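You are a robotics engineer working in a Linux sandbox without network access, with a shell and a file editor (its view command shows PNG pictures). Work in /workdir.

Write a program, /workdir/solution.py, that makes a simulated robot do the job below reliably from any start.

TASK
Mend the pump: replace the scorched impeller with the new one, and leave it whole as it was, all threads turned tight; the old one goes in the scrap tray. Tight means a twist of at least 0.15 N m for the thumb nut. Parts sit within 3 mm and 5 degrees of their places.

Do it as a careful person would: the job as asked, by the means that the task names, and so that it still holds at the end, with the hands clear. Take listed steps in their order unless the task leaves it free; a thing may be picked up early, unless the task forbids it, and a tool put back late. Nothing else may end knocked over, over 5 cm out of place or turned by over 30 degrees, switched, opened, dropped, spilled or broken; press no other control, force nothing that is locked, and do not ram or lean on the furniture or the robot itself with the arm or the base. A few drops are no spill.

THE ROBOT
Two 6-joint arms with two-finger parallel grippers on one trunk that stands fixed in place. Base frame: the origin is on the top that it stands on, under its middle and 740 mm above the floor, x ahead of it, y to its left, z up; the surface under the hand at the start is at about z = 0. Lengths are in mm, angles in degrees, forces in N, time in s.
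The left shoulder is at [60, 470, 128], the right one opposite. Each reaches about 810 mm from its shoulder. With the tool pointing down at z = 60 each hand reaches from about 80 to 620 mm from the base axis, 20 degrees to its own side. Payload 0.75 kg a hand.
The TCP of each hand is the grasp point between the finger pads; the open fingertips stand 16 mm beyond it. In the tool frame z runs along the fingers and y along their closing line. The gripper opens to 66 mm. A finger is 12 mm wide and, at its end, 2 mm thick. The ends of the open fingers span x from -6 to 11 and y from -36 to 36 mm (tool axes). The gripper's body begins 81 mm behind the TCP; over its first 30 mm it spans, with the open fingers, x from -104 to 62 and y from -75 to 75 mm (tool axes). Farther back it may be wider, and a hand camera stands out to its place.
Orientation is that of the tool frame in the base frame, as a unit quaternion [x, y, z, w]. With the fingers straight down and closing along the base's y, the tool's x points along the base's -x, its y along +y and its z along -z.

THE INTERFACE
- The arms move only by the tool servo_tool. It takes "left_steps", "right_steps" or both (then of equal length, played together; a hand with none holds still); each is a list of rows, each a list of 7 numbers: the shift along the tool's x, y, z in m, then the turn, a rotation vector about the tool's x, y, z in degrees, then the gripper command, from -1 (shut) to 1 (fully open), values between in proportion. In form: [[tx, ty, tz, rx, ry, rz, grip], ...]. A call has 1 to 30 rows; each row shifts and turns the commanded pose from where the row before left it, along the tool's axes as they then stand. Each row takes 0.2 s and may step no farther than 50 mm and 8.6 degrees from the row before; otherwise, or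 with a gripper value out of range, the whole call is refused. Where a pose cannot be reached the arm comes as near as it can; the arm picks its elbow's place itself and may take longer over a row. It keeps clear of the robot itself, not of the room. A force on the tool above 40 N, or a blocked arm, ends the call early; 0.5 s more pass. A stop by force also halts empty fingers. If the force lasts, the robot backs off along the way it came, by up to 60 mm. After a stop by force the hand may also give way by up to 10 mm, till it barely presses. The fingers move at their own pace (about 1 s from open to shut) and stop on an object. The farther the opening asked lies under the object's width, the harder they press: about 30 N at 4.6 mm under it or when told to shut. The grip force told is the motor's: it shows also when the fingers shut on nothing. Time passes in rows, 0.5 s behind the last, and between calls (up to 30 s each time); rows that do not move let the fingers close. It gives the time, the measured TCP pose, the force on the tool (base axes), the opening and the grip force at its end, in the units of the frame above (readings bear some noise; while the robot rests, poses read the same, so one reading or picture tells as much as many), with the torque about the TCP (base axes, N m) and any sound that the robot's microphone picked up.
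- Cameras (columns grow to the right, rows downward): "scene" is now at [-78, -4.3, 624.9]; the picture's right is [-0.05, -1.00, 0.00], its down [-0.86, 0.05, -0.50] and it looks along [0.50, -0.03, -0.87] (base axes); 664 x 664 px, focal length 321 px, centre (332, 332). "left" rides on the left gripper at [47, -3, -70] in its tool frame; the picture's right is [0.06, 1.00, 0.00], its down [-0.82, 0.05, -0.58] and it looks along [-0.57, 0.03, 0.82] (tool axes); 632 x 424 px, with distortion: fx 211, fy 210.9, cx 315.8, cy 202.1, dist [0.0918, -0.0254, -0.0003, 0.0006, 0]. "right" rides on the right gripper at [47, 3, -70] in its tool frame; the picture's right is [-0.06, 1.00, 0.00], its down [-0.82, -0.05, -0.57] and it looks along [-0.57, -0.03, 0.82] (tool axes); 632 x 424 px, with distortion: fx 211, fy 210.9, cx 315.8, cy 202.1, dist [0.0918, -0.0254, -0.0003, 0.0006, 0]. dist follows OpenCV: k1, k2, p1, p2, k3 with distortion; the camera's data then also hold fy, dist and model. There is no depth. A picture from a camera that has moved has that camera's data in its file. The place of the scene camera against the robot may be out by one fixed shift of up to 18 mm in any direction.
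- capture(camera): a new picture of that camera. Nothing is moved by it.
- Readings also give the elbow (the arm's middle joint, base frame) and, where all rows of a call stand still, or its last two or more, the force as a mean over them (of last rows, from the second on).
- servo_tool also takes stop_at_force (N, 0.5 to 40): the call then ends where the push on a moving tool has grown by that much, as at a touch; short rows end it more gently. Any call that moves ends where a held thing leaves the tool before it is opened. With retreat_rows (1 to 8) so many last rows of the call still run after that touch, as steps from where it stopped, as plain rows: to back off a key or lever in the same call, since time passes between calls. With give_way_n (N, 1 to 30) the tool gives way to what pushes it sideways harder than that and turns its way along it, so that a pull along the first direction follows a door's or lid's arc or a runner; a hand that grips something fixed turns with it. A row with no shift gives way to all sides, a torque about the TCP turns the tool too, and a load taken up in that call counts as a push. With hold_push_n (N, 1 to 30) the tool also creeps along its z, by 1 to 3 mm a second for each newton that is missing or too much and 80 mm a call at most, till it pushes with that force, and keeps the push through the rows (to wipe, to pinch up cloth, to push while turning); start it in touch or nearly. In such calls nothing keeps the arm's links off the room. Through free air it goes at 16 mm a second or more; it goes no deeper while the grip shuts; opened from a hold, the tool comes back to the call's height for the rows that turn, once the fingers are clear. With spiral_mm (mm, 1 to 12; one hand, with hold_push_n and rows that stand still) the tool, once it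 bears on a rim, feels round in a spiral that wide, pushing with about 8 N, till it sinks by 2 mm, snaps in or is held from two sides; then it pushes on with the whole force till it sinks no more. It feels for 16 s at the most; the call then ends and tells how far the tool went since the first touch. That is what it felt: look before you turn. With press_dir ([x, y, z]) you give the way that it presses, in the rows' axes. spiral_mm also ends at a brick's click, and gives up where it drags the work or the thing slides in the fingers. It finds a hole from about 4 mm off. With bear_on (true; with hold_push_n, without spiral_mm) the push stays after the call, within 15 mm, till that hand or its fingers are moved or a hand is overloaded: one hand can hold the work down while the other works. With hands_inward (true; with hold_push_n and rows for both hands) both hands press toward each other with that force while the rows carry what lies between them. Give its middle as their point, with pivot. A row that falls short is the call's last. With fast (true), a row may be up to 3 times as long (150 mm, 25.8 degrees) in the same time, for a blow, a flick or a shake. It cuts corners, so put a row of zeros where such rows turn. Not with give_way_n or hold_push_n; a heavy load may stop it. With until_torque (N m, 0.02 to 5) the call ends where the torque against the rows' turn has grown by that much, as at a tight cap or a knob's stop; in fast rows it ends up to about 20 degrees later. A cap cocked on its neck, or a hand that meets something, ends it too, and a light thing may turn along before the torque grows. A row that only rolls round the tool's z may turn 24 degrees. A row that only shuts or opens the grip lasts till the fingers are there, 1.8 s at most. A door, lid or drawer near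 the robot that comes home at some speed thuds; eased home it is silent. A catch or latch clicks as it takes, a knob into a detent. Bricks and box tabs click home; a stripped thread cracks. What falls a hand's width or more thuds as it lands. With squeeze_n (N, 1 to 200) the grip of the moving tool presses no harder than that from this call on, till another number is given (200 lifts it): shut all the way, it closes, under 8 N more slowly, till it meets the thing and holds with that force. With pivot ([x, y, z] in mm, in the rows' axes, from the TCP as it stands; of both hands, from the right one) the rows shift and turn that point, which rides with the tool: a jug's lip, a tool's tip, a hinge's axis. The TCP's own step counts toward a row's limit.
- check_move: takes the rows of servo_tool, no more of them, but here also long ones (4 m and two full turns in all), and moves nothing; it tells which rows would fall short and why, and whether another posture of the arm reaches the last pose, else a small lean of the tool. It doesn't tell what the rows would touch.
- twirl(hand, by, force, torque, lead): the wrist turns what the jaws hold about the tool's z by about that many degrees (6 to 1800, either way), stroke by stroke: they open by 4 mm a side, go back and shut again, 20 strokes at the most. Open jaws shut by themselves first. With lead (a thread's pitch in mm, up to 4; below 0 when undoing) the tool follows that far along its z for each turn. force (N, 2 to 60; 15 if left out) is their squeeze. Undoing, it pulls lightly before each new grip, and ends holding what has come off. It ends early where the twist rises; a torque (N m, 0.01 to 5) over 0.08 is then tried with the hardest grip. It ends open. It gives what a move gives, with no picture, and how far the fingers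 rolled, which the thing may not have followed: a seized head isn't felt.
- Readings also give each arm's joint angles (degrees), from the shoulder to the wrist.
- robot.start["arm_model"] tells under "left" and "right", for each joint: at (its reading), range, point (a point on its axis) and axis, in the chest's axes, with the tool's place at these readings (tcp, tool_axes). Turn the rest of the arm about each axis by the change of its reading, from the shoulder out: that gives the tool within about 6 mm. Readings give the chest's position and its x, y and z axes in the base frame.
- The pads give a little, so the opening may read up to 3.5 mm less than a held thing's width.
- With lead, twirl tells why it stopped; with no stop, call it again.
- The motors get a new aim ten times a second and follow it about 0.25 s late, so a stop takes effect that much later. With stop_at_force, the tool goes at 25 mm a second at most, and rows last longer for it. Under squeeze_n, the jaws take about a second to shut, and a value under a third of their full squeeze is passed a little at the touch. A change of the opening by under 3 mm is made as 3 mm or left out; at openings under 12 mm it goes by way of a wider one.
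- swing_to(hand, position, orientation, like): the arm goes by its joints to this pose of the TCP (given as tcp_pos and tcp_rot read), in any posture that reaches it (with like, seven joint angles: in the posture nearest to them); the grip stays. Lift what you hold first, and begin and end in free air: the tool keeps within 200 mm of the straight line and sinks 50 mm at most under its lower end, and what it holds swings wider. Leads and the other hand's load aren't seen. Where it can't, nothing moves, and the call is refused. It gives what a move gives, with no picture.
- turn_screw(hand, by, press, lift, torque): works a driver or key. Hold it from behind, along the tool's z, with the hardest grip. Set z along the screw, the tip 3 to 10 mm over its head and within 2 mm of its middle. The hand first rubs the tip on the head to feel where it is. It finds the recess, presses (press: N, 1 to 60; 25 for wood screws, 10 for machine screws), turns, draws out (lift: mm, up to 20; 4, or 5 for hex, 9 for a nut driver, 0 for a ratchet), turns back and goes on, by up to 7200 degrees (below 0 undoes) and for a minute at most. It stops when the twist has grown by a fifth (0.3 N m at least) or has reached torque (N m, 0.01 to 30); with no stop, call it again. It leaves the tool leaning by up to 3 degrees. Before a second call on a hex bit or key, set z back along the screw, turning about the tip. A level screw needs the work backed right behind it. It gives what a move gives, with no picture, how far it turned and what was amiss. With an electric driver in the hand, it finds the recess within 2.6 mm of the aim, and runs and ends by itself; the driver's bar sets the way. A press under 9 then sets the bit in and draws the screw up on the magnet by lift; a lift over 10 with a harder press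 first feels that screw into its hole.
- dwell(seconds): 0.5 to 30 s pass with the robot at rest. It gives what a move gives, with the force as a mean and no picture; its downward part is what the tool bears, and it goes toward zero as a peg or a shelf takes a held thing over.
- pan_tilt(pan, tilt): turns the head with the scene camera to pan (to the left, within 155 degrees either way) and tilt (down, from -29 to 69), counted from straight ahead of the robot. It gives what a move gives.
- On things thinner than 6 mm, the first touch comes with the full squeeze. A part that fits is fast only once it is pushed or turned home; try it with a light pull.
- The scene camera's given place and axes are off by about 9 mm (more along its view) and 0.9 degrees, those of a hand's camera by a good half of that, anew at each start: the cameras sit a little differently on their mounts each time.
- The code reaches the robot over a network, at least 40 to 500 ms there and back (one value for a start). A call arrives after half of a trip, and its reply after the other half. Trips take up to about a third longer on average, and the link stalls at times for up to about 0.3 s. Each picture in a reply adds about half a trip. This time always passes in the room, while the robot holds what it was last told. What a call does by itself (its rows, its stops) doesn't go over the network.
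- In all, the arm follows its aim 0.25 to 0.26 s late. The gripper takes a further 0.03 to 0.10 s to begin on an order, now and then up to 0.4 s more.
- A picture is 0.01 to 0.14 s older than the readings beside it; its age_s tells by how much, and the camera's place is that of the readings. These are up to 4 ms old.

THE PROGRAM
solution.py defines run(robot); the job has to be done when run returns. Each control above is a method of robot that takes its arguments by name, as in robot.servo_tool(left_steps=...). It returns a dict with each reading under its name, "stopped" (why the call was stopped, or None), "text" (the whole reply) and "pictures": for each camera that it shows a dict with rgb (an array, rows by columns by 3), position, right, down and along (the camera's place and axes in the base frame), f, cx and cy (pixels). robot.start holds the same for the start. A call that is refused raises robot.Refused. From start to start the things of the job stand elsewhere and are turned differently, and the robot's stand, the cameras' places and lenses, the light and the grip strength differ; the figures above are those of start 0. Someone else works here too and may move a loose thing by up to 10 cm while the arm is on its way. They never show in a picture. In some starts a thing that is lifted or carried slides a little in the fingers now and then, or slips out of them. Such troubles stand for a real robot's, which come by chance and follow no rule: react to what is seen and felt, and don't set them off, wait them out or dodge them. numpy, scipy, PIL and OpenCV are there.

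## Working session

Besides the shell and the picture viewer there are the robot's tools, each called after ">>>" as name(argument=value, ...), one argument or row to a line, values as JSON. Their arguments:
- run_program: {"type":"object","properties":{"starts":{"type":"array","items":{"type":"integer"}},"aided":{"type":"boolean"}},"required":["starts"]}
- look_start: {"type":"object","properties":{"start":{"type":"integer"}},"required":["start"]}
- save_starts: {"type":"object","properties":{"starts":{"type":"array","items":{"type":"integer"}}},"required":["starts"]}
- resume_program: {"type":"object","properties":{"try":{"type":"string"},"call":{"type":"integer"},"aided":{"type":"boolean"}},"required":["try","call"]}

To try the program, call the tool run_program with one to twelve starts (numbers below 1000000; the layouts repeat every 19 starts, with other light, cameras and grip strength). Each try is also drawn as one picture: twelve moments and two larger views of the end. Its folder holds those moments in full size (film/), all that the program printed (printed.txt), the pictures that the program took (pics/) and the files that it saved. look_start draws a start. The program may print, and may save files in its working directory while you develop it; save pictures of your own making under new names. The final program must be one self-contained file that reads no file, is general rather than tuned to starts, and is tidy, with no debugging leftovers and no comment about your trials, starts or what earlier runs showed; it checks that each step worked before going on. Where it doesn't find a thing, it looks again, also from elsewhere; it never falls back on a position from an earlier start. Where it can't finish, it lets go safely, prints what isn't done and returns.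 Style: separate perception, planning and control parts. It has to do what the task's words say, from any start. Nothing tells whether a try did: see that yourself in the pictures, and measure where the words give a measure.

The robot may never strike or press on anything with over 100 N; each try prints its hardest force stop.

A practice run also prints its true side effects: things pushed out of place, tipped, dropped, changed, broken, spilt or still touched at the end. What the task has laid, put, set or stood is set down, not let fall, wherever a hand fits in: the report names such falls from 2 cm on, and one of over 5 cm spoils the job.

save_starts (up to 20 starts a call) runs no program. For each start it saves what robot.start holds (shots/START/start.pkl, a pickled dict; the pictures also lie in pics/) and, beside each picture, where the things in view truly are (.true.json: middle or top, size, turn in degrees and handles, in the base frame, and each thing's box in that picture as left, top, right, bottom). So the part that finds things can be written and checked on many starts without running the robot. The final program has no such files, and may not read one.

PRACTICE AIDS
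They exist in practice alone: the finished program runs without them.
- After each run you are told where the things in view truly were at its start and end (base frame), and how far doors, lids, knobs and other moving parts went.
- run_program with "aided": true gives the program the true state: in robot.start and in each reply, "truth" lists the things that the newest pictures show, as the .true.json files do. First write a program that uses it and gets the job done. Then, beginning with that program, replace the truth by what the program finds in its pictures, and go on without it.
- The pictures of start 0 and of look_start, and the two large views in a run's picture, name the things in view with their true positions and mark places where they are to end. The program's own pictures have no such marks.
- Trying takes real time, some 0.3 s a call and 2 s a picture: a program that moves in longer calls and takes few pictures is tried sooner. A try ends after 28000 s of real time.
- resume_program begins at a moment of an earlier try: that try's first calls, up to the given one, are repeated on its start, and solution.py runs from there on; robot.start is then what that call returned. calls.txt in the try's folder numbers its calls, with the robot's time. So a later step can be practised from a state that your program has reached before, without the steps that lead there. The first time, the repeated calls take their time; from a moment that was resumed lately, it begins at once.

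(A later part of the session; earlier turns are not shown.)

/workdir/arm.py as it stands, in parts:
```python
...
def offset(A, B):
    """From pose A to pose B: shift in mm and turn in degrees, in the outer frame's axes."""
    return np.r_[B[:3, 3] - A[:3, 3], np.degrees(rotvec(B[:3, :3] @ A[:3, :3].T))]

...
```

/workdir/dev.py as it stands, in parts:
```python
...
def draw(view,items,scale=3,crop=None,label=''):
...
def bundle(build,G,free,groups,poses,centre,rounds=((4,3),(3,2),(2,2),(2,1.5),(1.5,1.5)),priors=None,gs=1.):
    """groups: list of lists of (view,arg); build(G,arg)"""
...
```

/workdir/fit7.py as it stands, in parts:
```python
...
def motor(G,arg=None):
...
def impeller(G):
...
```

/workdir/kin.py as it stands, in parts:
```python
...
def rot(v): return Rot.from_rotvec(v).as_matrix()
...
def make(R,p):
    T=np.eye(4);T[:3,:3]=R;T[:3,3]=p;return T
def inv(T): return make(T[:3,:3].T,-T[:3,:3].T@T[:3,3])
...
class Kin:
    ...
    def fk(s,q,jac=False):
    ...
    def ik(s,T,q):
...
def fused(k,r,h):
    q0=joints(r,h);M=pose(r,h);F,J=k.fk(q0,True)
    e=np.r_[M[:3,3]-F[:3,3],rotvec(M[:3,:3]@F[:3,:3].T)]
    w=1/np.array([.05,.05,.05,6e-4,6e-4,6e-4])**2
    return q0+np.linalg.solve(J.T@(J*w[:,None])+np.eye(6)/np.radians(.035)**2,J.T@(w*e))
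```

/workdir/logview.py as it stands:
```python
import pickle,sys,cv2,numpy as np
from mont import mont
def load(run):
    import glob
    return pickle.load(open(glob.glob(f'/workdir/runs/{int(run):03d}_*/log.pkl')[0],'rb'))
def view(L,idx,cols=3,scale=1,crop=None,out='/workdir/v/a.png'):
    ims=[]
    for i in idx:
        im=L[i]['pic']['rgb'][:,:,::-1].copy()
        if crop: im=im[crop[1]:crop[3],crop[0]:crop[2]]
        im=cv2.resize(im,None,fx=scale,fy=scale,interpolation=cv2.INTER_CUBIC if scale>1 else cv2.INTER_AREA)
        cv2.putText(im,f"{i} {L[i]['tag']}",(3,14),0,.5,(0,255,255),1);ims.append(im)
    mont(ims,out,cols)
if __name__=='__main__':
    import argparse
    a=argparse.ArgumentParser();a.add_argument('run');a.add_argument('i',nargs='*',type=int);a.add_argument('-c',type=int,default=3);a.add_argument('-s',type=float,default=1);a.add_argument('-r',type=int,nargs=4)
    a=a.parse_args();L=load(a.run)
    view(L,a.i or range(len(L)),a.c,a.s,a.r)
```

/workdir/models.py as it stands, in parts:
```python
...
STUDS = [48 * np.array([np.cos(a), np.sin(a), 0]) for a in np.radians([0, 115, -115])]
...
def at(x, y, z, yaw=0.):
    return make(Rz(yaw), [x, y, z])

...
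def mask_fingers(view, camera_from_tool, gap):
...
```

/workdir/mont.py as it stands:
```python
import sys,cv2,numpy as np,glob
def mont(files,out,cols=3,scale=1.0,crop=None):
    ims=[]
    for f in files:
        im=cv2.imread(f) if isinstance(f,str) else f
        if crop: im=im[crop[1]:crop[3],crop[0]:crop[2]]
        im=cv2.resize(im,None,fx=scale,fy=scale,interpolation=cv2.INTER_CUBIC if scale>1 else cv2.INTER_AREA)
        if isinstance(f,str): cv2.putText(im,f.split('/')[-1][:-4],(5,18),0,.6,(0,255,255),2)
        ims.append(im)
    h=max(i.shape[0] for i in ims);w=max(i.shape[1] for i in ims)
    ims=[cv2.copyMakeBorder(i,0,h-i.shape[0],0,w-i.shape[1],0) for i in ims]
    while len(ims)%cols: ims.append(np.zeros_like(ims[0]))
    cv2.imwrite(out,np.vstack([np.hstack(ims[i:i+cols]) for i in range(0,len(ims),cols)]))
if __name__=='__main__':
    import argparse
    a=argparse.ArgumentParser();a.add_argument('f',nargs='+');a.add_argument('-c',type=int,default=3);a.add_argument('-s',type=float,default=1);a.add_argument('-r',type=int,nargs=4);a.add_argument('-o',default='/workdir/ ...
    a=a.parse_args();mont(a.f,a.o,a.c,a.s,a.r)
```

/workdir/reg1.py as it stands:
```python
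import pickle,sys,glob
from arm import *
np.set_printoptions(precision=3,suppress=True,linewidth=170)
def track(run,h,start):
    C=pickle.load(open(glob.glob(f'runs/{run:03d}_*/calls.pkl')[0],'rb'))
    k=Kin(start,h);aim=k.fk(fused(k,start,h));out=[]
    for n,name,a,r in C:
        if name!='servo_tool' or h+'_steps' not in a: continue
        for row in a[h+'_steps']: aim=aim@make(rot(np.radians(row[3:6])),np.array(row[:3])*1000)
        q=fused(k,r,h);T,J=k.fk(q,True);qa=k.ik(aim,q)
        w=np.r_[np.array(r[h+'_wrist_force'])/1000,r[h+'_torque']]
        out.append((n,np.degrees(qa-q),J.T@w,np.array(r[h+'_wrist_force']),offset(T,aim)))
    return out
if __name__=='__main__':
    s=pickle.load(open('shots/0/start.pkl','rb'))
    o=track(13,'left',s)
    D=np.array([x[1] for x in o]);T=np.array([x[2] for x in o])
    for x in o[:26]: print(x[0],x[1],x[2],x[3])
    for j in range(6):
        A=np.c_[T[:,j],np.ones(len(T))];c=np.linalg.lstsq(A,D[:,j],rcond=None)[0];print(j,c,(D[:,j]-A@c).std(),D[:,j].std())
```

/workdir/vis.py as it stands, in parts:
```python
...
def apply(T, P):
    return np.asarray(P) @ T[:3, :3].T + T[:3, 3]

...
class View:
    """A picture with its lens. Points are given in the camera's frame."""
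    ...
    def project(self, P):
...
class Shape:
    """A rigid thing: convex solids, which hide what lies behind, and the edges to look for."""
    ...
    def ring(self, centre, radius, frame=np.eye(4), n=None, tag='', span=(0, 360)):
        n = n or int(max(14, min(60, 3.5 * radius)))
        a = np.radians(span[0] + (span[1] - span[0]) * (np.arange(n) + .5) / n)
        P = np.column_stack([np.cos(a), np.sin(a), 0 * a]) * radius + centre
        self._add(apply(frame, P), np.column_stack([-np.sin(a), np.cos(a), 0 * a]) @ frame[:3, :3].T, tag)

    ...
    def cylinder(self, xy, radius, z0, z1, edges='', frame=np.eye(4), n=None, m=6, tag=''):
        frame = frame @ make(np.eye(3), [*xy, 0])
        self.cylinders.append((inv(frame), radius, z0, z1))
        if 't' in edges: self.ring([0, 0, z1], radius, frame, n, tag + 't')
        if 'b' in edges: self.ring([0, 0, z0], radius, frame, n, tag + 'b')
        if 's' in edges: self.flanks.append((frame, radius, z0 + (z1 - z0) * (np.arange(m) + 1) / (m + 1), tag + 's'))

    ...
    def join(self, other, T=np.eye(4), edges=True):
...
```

View /workdir/v/a.png

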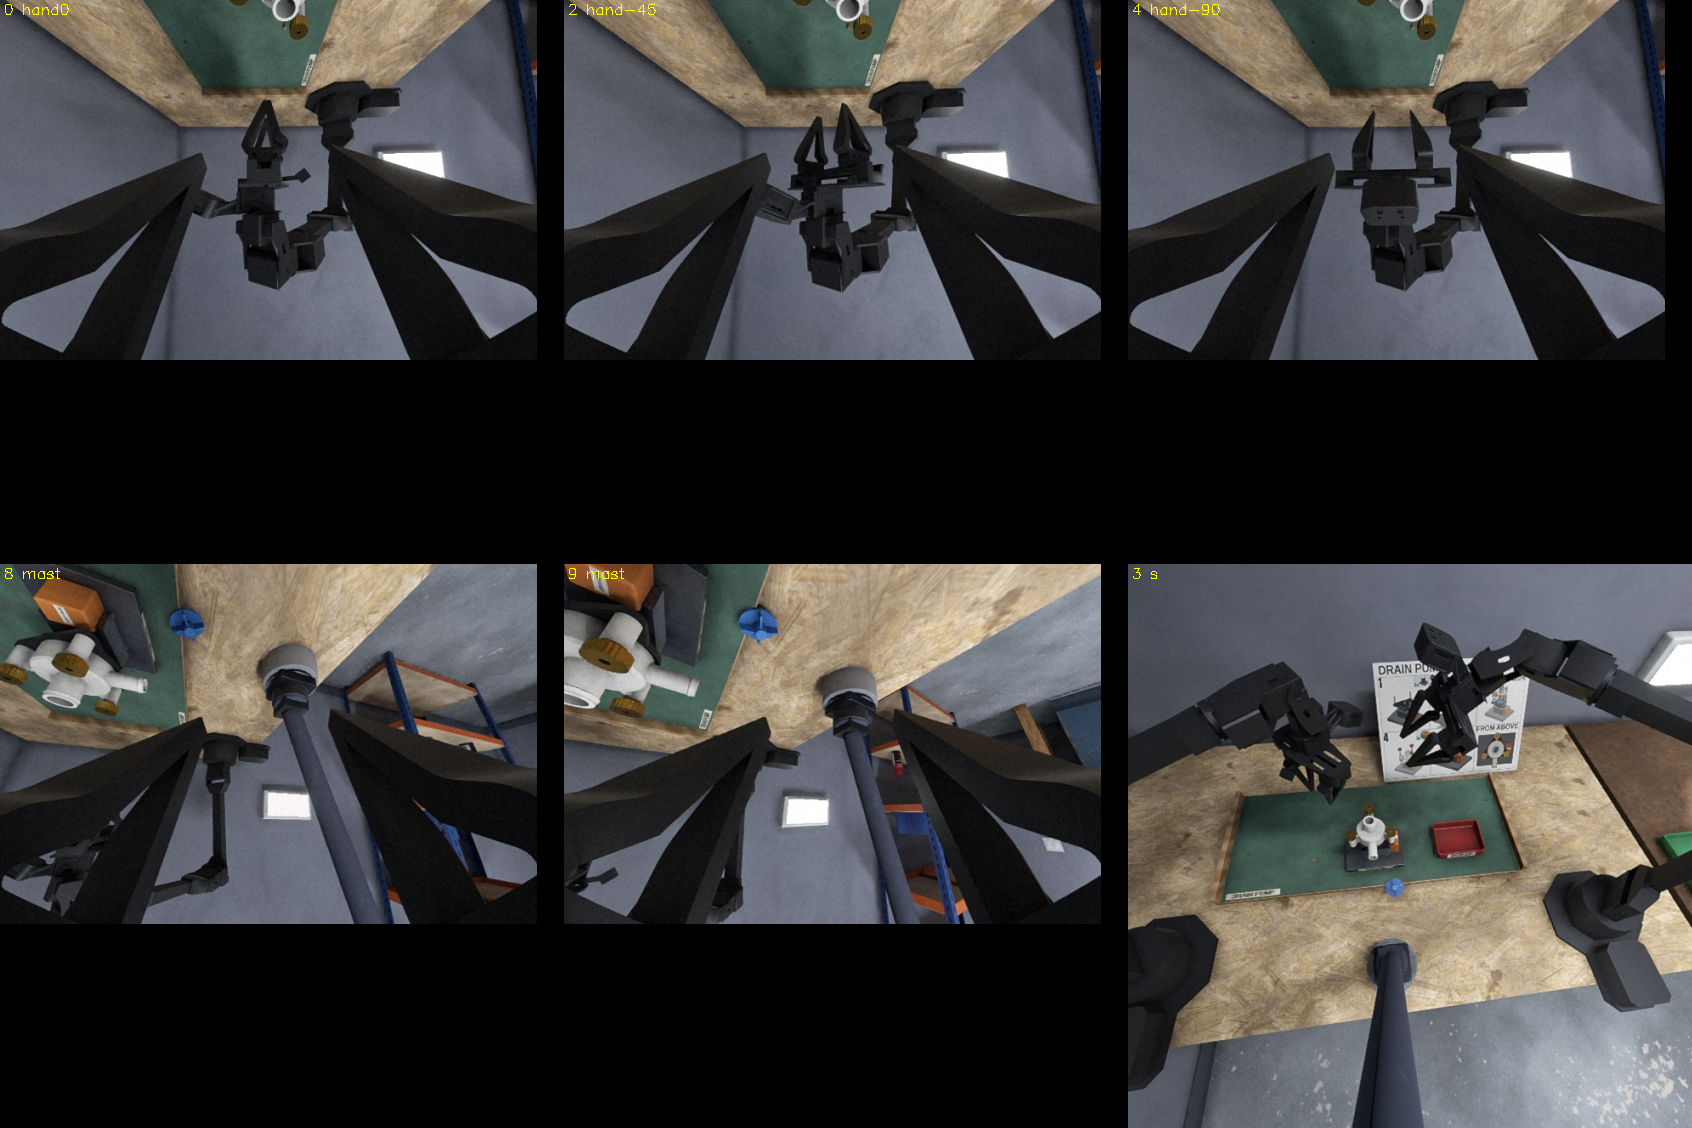

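```bash
cd /workdir && cat > g1.py <<'E'
from dev import *
from models import *
L=load(19);ims=[]
for i,ax in ((0,0),(4,1)):
    l=L[i];v=View(l['pic']);T=inv(l['read']@l['mount'])@l['other']
    c=v.project(apply(T,[0,0,-80]));crop=[int(c[0]-100),int(c[1]-100),int(c[0]+100),int(c[1]+100)];sc=4.
    im=cv2.resize(v.rgb[crop[1]:crop[3],crop[0]:crop[2],::-1],None,fx=sc,fy=sc,interpolation=cv2.INTER_CUBIC);im=(255*(im/255.)**.6).astype(np.uint8)
    for a in range(-120,121,20):
        for z in range(-204,17,20):
            p=np.zeros(3);p[ax]=a;p[2]=z;q=(v.project(apply(T,p))-crop[:2]+.5)*sc;cv2.circle(im,(int(q[0]),int(q[1])),2,(0,0,255) if a else (0,255,0),-1)
            if a==120: cv2.putText(im,str(z),(int(q[0]),int(q[1])),0,.4,(0,255,255))
            if z==16: cv2.putText(im,str(a),(int(q[0]),int(q[1])-8),0,.4,(0,255,255))
    ims.append(im)
mont(ims,'v/a.png',2)
E
python g1.py
cat > reg2.py <<'E'
from reg1 import *
import pickle
s=pickle.load(open('shots/0/start.pkl','rb'));k=Kin(s,'left')
C14=pickle.load(open('runs/014_start0/calls.pkl','rb'));C=pickle.load(open('runs/017_start0/calls.pkl','rb'));h='left'
aim=k.fk(fused(k,C14[-2][3],h));R=[]
for n,name,a,r in C:
    if name!='servo_tool': continue
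    for row in a[h+'_steps']: aim=aim@make(rot(np.radians(row[3:6])),np.array(row[:3])*1000)
    q=fused(k,r,h);T,J=k.fk(q,True);qa=k.ik(aim,q);F=np.array(r[h+'_wrist_force'])
    tau=-J.T@np.r_[F/1000,r[h+'_torque']]
    if abs(F[2])>4: print(n,np.degrees(qa-q),tau,F,offset(T,aim)[:3]);R.append((np.degrees(qa-q),tau))
    if r['stopped']: break
E
python reg2.py
```

```text
379 [-0.318 -1.693  0.72  -0.319 -0.311  0.334] [ 0.179 -2.217 -0.986  0.026  0.382  0.003] [ 0.8 -0.8 -4.8] [ 2.876  3.027 11.171]
380 [-0.312 -1.956  0.686 -0.279 -0.604  0.216] [ 0.032 -4.847 -3.288 -0.199 -0.116 -0.046] [ -1.1   2.3 -10.3] [ 3.203  1.833 13.653]
381 [-0.335 -2.21   0.648 -0.205 -0.687  0.137] [-0.16  -3.822 -2.841 -0.163 -0.361 -0.029] [-1.6  2.5 -7.9] [ 3.363  1.375 16.06 ]
382 [-0.326 -2.283  0.307 -0.216 -0.267  0.066] [ 0.222 -1.856 -1.647 -0.117 -0.16  -0.019] [-1.   3.1 -4.5] [ 3.315  1.399 18.465]
383 [-0.317 -2.41   0.096 -0.233 -0.3    0.011] [ 0.259 -6.191 -4.537 -0.112 -0.536 -0.083] [ -1.6   4.2 -12.8] [ 3.709  0.497 20.662]
421 [-0.531 -1.034  1.406 -0.544 -0.97   0.305] [-0.365  3.698  2.311 -0.137  0.018 -0.002] [-0.3 -1.1  7.6] [4.894 4.875 1.877]
423 [-0.553 -0.844  1.644 -0.57  -1.234  0.312] [-0.847  4.973  2.775 -0.368 -0.266 -0.018] [-1.7 -0.5 10.3] [ 5.052  5.162 -1.   ]
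425 [-0.576 -0.625  1.856 -0.567 -1.513  0.314] [-0.78   5.771  3.073 -0.321 -0.438  0.023] [-1.8  0.2 12. ] [ 5.189  5.294 -4.007]
427 [-0.603 -0.243  1.788 -0.584 -1.477  0.313] [-0.651  6.319  3.535 -0.211 -0.325  0.033] [-1.3 -0.2 13.1] [ 5.432  5.453 -6.98 ]
429 [-0.629  0.089  1.79  -0.601 -1.536  0.306] [-0.014  7.567  3.824  0.089 -0.782  0.038] [-0.9  1.9 15.9] [ 5.677  5.578 -9.879]
431 [-0.662  0.444  1.751 -0.599 -1.561  0.295] [-0.732  7.787  3.672 -0.191 -0.981  0.026] [-2.8  2.5 16.3] [  5.934   5.671 -12.77 ]
433 [-0.699  0.764  1.77  -0.597 -1.637  0.282] [-0.808  9.024  3.892 -0.256 -1.45  -0.002] [-3.9  4.3 19. ] [  6.194   5.856 -15.654]
435 [-0.717  1.033  1.799 -0.626 -1.823  0.181] [-1.067  9.646  4.092 -0.285 -1.831 -0.082] [-4.6  4.1 21. ] [  6.529   5.69  -18.129]
525 [-0.189 -0.461  1.765 -0.371 -1.278  0.499] [ 0.11   5.607  3.163 -0.004 -0.34   0.026] [ 0.   0.6 11.8] [ 1.438  3.756 -5.165]
527 [-0.209 -0.171  1.84  -0.319 -1.326  0.501] [ 0.306  6.326  3.428  0.096 -0.465  0.026] [ 0.   1.5 13.2] [ 1.352  3.931 -8.085]
586 [-0.276 -0.973  1.994 -0.035 -1.535  0.336] [ 0.522  4.043  2.731  0.247 -0.053 -0.045] [ 1.2 -0.1  9.3] [ 0.517  4.26  -2.602]
```

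View /workdir/v/a.png

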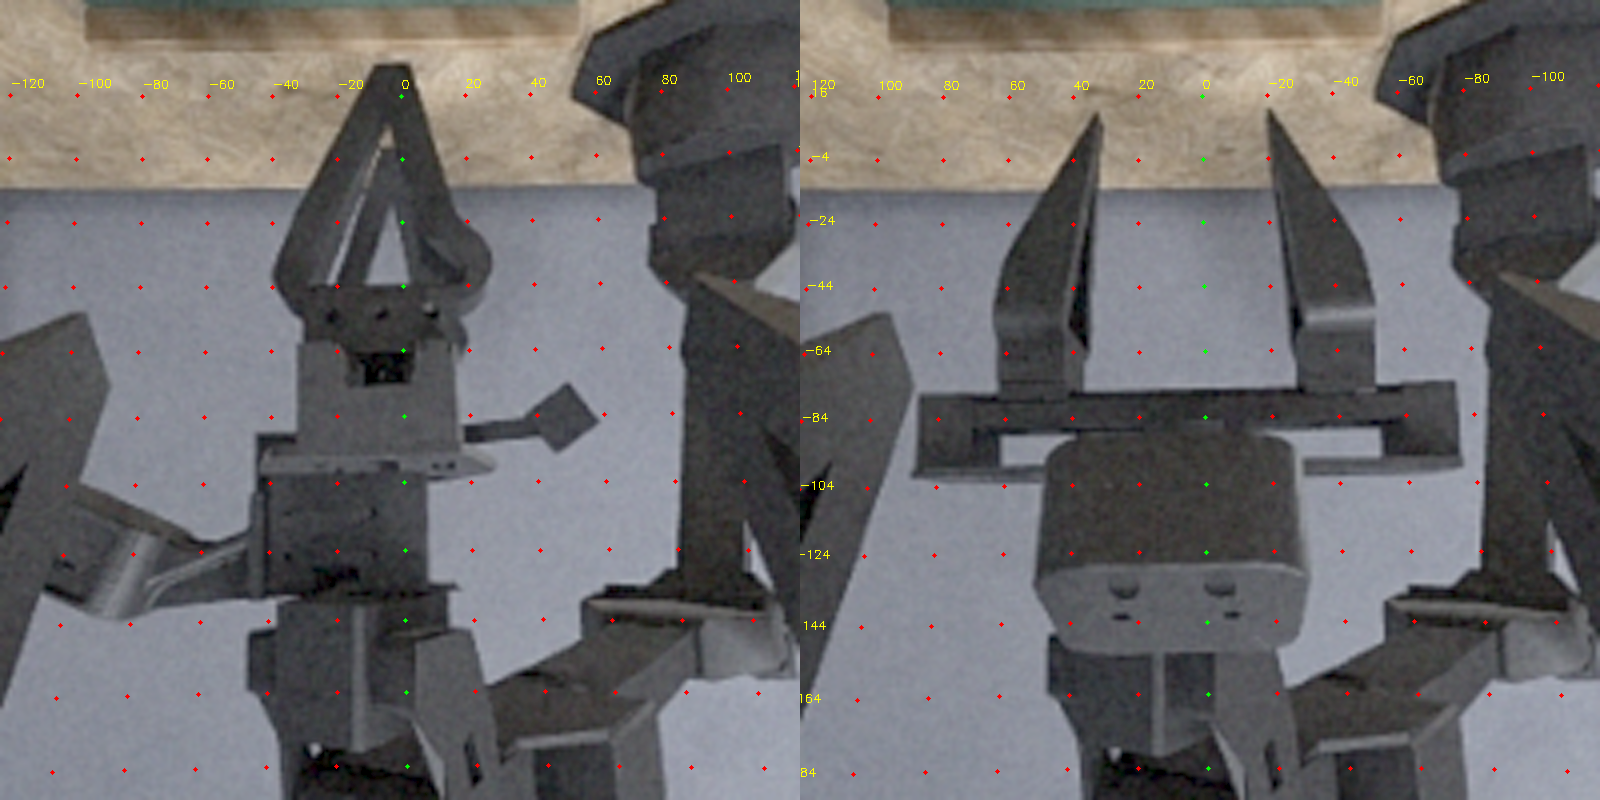

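```bash
cd /workdir && cat > fit9.py <<'E'
from dev import *
from models import *
import pickle,glob
from fit7 import motor,impeller
def housing(G):
    s=Shape()
    for p in STUDS:
        s.cylinder(p[:2],G['slr'],85,G['slz'],'ts',n=20);s.ring([*p[:2],G['slz']],G['slh'],n=12)
    s.cylinder([0,0],G['hr'],85,G['hz'],'ts',n=60)
    s.cylinder([0,0],G['tr'],111,136,'s');s.cylinder([0,0],G['br'],136,G['tz'],'t',n=36);s.ring([0,0,G['tz']],G['ti'],n=30)
    F=make(rot([0,-np.pi/2,0]),[0,0,G['oz']]);s.cylinder([0,0],G['or'],26,62,'s',F,m=14);s.cylinder([0,0],10,62,68,'',F)
    return s
def nut(G):
    s=Shape();s.cylinder([0,0],G['nr'],G['nb'],14,'tbs',n=36,m=3);s.cylinder([0,0],7,0,3.5);s.ring([0,0,14],G['nh'],n=12);return s
def build(G,arg):
    nuts,h,imp=arg;s=motor(G)
    if h: s.join(housing(G))
    if imp: s.join(impeller(G),at(0,0,G['iz']))
    for i in nuts: s.join(nut(G),at(*STUDS[i][:2],111))
    return s
G=pickle.load(open('G7.pkl','rb'))[0]
G.update(slr=7.4,slz=111,slh=3.15,hr=31.1,hz=111.2,tr=12.6,br=13.05,tz=141.1,ti=9.72,oz=97.7,nr=11.3,nb=3.5,nh=2.7,iz=89);G['or']=9.47
sets=[]
def add(L,idx,arg,y=20.2):
    for i in idx:
        l=L[i];v=View(l['pic']);mask_fingers(v,inv(l['mount']),l['gap']);sets.append(([(v,arg)],inv(l['E']@l['read']@l['mount'])@at(279.3,y,0)))
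add(load(13),[3,4,5,6],((0,1,2),1,0));L=load(14);add(L,[6,7,8],((0,2),1,0));add(L,[28,29,30],((2,),1,0));add(L,range(50,56),((),1,0));add(L,range(64,70),((),0,1))
add(load(16),[3,4,5,6],((),0,1));add(load(17),[48],((),1,0))
for s,y in ((1,-80),(2,-130),(3,-130),(4,20)): add(pickle.load(open(f'runs/018_start{s}/log.pkl','rb')),[3,4,5],((0,1,2),1,0),y)
groups=[g for g,T in sets];poses=[T for g,T in sets]
G,poses=bundle(build,G,[k for k in G if k not in('zs','yaw')],groups,poses,[0,0,100],rounds=((4,3),(3,2),(2,2),(2,1.5),(2,1.5),(1.5,1.5),(1.5,1.5)),priors=[(T,[3,3,3,1,1,1]) for T in poses])
pickle.dump((G,poses),open('G9.pkl','wb'))
mont([draw(groups[i][0][0],[(build(G,groups[i][0][1]),poses[i])],2.3,[195,20,435,260]) for i in (1,6,11,14,26,30)],'v/a.png',3)
E
time python fit9.py; python logview.py 17 23 24 27 48 49 -c 3 -s 0.8 && cp v/a.png v/b.png && python - <<'E'
from logview import *
for i,l in enumerate(load(17)[:53]):
    t=[t['centre'] for t in l['truth'] if t['name']=='thumb nut']
    if i in (0,23,24,25,26,27,28,47,48,49,50): print(i,l['tag'],l['r']['t'],l['r']['left_tcp_pos'],t)
E
python fit9.py >/dev/null
```

```text
share 0.814 0.73 step 0.41
share 0.83 0.75 step 0.2
share 0.831 0.75 step 0.1
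share 0.832 0.74 step 0.05
share 0.832 0.75 step 0.03
share 0.831 0.75 step 0.03
share 0.832 0.75 step 0.04
{'bx0': -54.53, 'bx1': 54.46, 'by': 69.34, 'bz': 24.43, 'rl': 8.9, 'rc': 35.93, 'rs': 2.44, 'zs': 119.0, 'rt': 1.47, 'zr': 88.26, 'rr': 27.74, 'rd': 22.03, 'zd': 2.38, 'rh': 6.31, 'yaw': -0.0, 'w': 1.2, 'rv': 21.44, 'zv': 11.76, 'slr': 7.56, 'slz': 111.22, 'slh': 3.08, 'hr': 31.0, 'hz': 111.38, 'tr': 12.77, 'br': 12.98, 'tz': 141.24, 'ti': 9.83, 'oz': 97.75, 'nr': 11.37, 'nb': 4.32, 'nh': 2.7, 'iz': 89.63, 'or': 9.49}
0 fix 581.3 [275.6, 12.1, 163.0] [[371.0, 176.0, 18.0], [338.0, 173.0, 18.0], [400.0, 176.0, 18.0]]
23 fix 642.7 [276.0, 18.7, 161.2] [[371.0, 176.0, 18.0], [338.0, 173.0, 18.0], [400.0, 176.0, 18.0]]
24 housing 650.6 [377.8, 265.8, 110.0] [[371.0, 176.0, 18.0], [338.0, 173.0, 18.0], [400.0, 176.0, 18.0]]
25 housing 664.2 [390.7, 264.1, 88.5] [[371.0, 176.0, 18.0], [338.0, 173.0, 18.0], [400.0, 176.0, 18.0]]
26 housing 674.8 [391.8, 263.2, 58.8] [[371.0, 176.0, 18.0], [338.0, 173.0, 18.0], [400.0, 176.0, 18.0]]
27 housing 678.7 [387.4, 263.2, 187.5] [[371.0, 176.0, 18.0], [338.0, 173.0, 18.0], [400.0, 176.0, 18.0]]
28 housing 681.9 [276.3, 20.0, 187.7] [[371.0, 176.0, 18.0], [338.0, 173.0, 18.0], [400.0, 176.0, 18.0]]
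47 housing 711.2 [277.0, 20.6, 131.5] [[371.0, 176.0, 18.0], [338.0, 173.0, 18.0], [400.0, 176.0, 18.0]]
48 fix 716.6 [276.6, 17.0, 181.1] [[371.0, 176.0, 18.0], [338.0, 173.0, 18.0], [400.0, 176.0, 18.0]]
49 nut 723.0 [330.3, 173.8, 68.3] [[371.0, 176.0, 18.0], [338.0, 173.0, 18.0], [400.0, 176.0, 18.0]]
50 nut 736.1 [338.9, 170.6, 47.7] [[371.0, 176.0, 18.0], [338.0, 173.0, 18.0], [400.0, 176.0, 18.0]]
real	0m13.212s
user	0m12.230s
sys	0m0.648s
```

View /workdir/v/a.png

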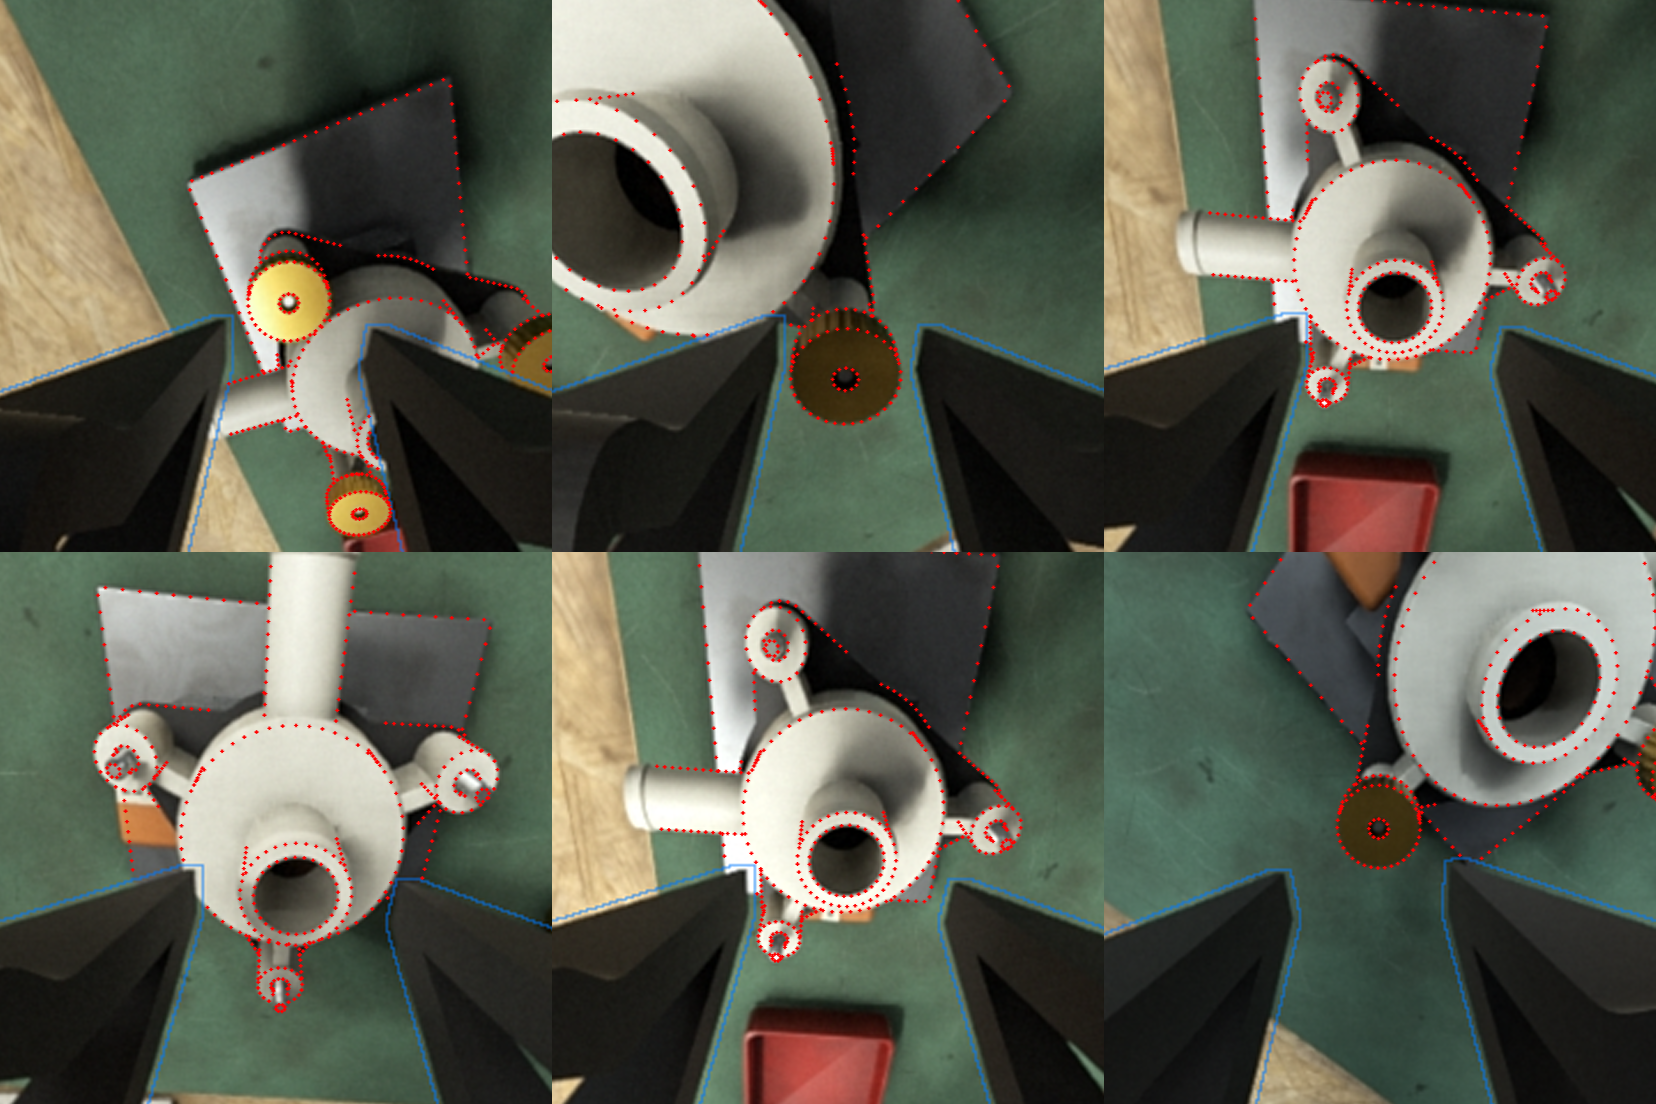

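```bash
cd /workdir; ls; cat build.sh; cat kin.py arm.py
```

```text
F.pkl
G.pkl
G7.pkl
G9.pkl
X6.pkl
arm.py
base.py
build.sh
common.py
dev.py
exp1.py
exp10.py
exp11.py
exp12.py
exp13.py
exp14.py
exp2.py
exp3.py
exp4.py
exp5.py
exp6.py
exp7.py
exp8.py
exp9.py
fit1.py
fit2.py
fit3.py
fit4.py
fit5.py
fit6.py
fit7.py
fit8.py
fit9.py
g1.py
hand.py
kin.py
logview.py
models.py
mont.py
pics
plot.py
plot2.py
pm.py
poses6.pkl
reg1.py
reg2.py
runs
shots
solution.py
start0
v
vis.py
#!/bin/bash
cat "$@" | grep -vE '^from (kin|vis|arm|models|hand) import' > /workdir/solution.py
import numpy as np
from scipy.spatial.transform import Rotation as Rot
def rot(v): return Rot.from_rotvec(v).as_matrix()
def rotvec(R): return Rot.from_matrix(R).as_rotvec()
def make(R,p):
    T=np.eye(4);T[:3,:3]=R;T[:3,3]=p;return T
def inv(T): return make(T[:3,:3].T,-T[:3,:3].T@T[:3,3])
def pose(r,h): return make(Rot.from_quat(r[h+'_tcp_rot']).as_matrix(),r[h+'_tcp_pos'])
DOWN=np.diag([-1.,1,-1])
def Rz(a): return rot([0,0,np.radians(a)])
J6=[0,1,3,4,5,6]
class Kin:
    def __init__(s,start,h):
        m=start['arm_model'][h]
        c=np.array(start['chest position'])
        s.at=np.radians(np.array(m['at'])[J6]); s.rng=np.radians(np.array(m['range'])[J6])
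        s.pt=np.array(m['point'])[J6]+c; a=np.array(m['axis'])[J6]; s.ax=a/np.linalg.norm(a,axis=1)[:,None]
        s.T0=make(Rot.from_matrix(np.array(m['tool_axes']).T).as_matrix(),np.array(m['tcp'])+c)
    def fk(s,q,jac=False):
        T=np.eye(4);A=[];P=[]
        for a,p,d in zip(s.ax,s.pt,q-s.at):
            A.append(T[:3,:3]@a);P.append(T[:3,:3]@p+T[:3,3])
            R=rot(a*d);T=T@make(R,p-R@p)
        T=T@s.T0
        if not jac: return T
        A=np.array(A);P=np.array(P)
        return T,np.vstack([np.cross(A,T[:3,3]-P).T,A.T])
    def ik(s,T,q):
        q=q.copy()
        for i in range(40):
            F,J=s.fk(q,True)
            e=np.r_[T[:3,3]-F[:3,3],rotvec(T[:3,:3]@F[:3,:3].T)]
            W=np.array([1,1,1,200,200,200.])
            Jw=J*W[:,None]
            d=np.linalg.solve(Jw.T@Jw+np.eye(6)*1,Jw.T@(e*W))
            q+=d*min(1,.3/max(1e-9,abs(d).max()))
            if abs(d).max()<1e-7:break
        return q
def joints(r,h): return np.radians(np.array(r[h+'_joint angles'])[J6])
def fused(k,r,h):
    q0=joints(r,h);M=pose(r,h);F,J=k.fk(q0,True)
    e=np.r_[M[:3,3]-F[:3,3],rotvec(M[:3,:3]@F[:3,:3].T)]
    w=1/np.array([.05,.05,.05,6e-4,6e-4,6e-4])**2
    return q0+np.linalg.solve(J.T@(J*w[:,None])+np.eye(6)/np.radians(.035)**2,J.T@(w*e))
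from kin import *
import itertools

def shifted(T, d):
    return make(T[:3, :3], T[:3, 3] + d)

def between(A, B, step, turn):
    """Poses on the straight way from A to B, at most step mm and turn degrees apart."""
    r, d = rotvec(A[:3, :3].T @ B[:3, :3]), B[:3, 3] - A[:3, 3]
    n = int(np.ceil(max(np.linalg.norm(d) / step, np.degrees(np.linalg.norm(r)) / turn, 1)))
    return [make(A[:3, :3] @ rot(r * i / n), A[:3, 3] + d * i / n) for i in range(1, n + 1)]

def offset(A, B):
    """From pose A to pose B: shift in mm and turn in degrees, in the outer frame's axes."""
    return np.r_[B[:3, 3] - A[:3, 3], np.degrees(rotvec(B[:3, :3] @ A[:3, :3].T))]

class Servo:
    SLACK = np.radians([.18, 1.0, .42, .13, .18, .15])
    SAG = np.radians([0, -.65, .2, 0, -.1, 0])
    JITTER = np.radians([.08, .15, .18, .1, .13, .12])
    SUBSETS = [np.array(s, bool) for s in itertools.product((0, 1), repeat=6)]

    def __init__(self, robot, side):
        self.robot, self.side = robot, side
        self.kin = Kin(robot.start, side)
        self.note(robot.start)
        self.aim, self.bias, self.gap_order = self.read, self.SAG.copy(), 66.
        self.calls = 0

    def note(self, reply):
        self.reply = reply
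        self.q = fused(self.kin, reply, self.side)
        self.read = self.kin.fk(self.q)
        self.gap = reply[self.side + '_finger_gap']
        self.force = np.array(reply[self.side + '_wrist_force'])

    def play(self, poses, **options):
        grip = round(float(np.clip(self.gap_order / 33 - 1, -1, 1)), 3)
        rows, aim = [], self.aim
        for T in poses:
            for P in between(aim, T, 45, 8):
                D = inv(aim) @ P
                shift, turn = np.round(D[:3, 3], 1), np.round(np.degrees(rotvec(D[:3, :3])), 2)
                aim = aim @ make(rot(np.radians(turn)), shift)
                rows.append(([*map(float, np.round(shift / 1000, 4)), *map(float, turn), grip], aim))
        for i in range(0, len(rows), 30):
            part = rows[i:i + 30]
            self.note(self.robot.servo_tool(**{self.side + '_steps': [r for r, _ in part]}, **options))
            self.aim = part[-1][1]; self.calls += 1
            if self.lost(): return False
        return True

    def lost(self):
        lag = offset(self.read, self.aim)
        if self.reply['stopped'] or 'out of reach' in self.reply['text'] or np.linalg.norm(lag[:3]) > 45 or np.linalg.norm(lag[3:]) > 12:
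            print('stopped', self.reply['stopped'], lag, [l for l in self.reply['text'].split('\n') if 'reach' in l])
            self.resync()
            return True
        return False

    def solve(self, T):
        q = self.kin.ik(T, self.q)
        q[5] = (q[5] + np.pi) % (2 * np.pi) - np.pi
        assert abs(offset(self.kin.fk(q), T)).max() < .5 and (q > self.kin.rng[:, 0] + .03).all() and (q < self.kin.rng[:, 1] - .03).all(), ('unreachable', T, np.degrees(q))
        return q

    def resync(self):
        self.aim, self.bias = self.read, self.SAG.copy()

    def follow(self, path, learn=.3, **options):
        """Runs through these joint angles, each joint's aim led by its slack."""
        q0, aims, lead = self.q, [], np.zeros(6)
        way = [q0, *path]
        for i in range(1, len(way)):
            ahead = way[min(i + 1, len(way) - 1)] - way[i - 1]
            lead = np.where(abs(ahead) > 2e-4, np.sign(ahead), lead)
            if i == 1 and len(path) > 1:
                aims.append(self.kin.fk(q0 + self.bias + .8 * lead * self.SLACK))
            aims.append(self.kin.fk(way[i] + self.bias + lead * self.SLACK))
        done = self.play(aims, **options)
        if done:
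            self.bias = self.bias + learn * np.clip(path[-1] - self.q, -.03, .03)
        return done

    def move(self, T, step=25, turn=7, **options):
        goal, start = self.solve(T), self.read[:3, 3]
        turned = np.degrees(abs(goal - self.q)[[0, 3, 4, 5]].max())
        n = int(np.ceil(max(np.linalg.norm(T[:3, 3] - start) / step, turned / turn, np.linalg.norm(offset(self.read, T)[3:]) / turn, 1)))
        path = []
        for t in np.arange(1, n + 1) / n:
            q = self.q + t * (goal - self.q)
            path.append(self.kin.ik(make(self.kin.fk(q)[:3, :3], start + t * (T[:3, 3] - start)), q))
        return self.follow(path, **options)

    def settle(self, T, tol=(.4, .4, .8, .5, .5, .7), tries=14):
        """Nudges the joints that help most until the tool is within tol of T."""
        tol = np.array(tol, float)
        for _ in range(tries):
            e = offset(self.read, T) / tol
            if max(np.hypot(e[0], e[1]), *abs(e[2:])) < 1:
                return True
            J = self.kin.fk(self.q, True)[1] * ([1, 1, 1, *[180 / np.pi] * 3] / tol)[:, None]
            best = None
            for s in self.SUBSETS[1:]:
                dq = np.zeros(6)
                dq[s] = np.linalg.lstsq(J[:, s], e, rcond=None)[0]
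                cost = ((e - J @ dq) ** 2).sum() + .3 * ((J * self.JITTER)[:, s] ** 2).sum()
                if best is None or cost < best[0]:
                    best = cost, dq
            dq = best[1]
            q = self.q
            self.play([self.kin.fk(q + dq + self.bias + np.sign(dq) * self.SLACK * .8)])
            self.bias = self.bias + .5 * np.clip(q + dq - self.q, -.02, .02)
        return False
```

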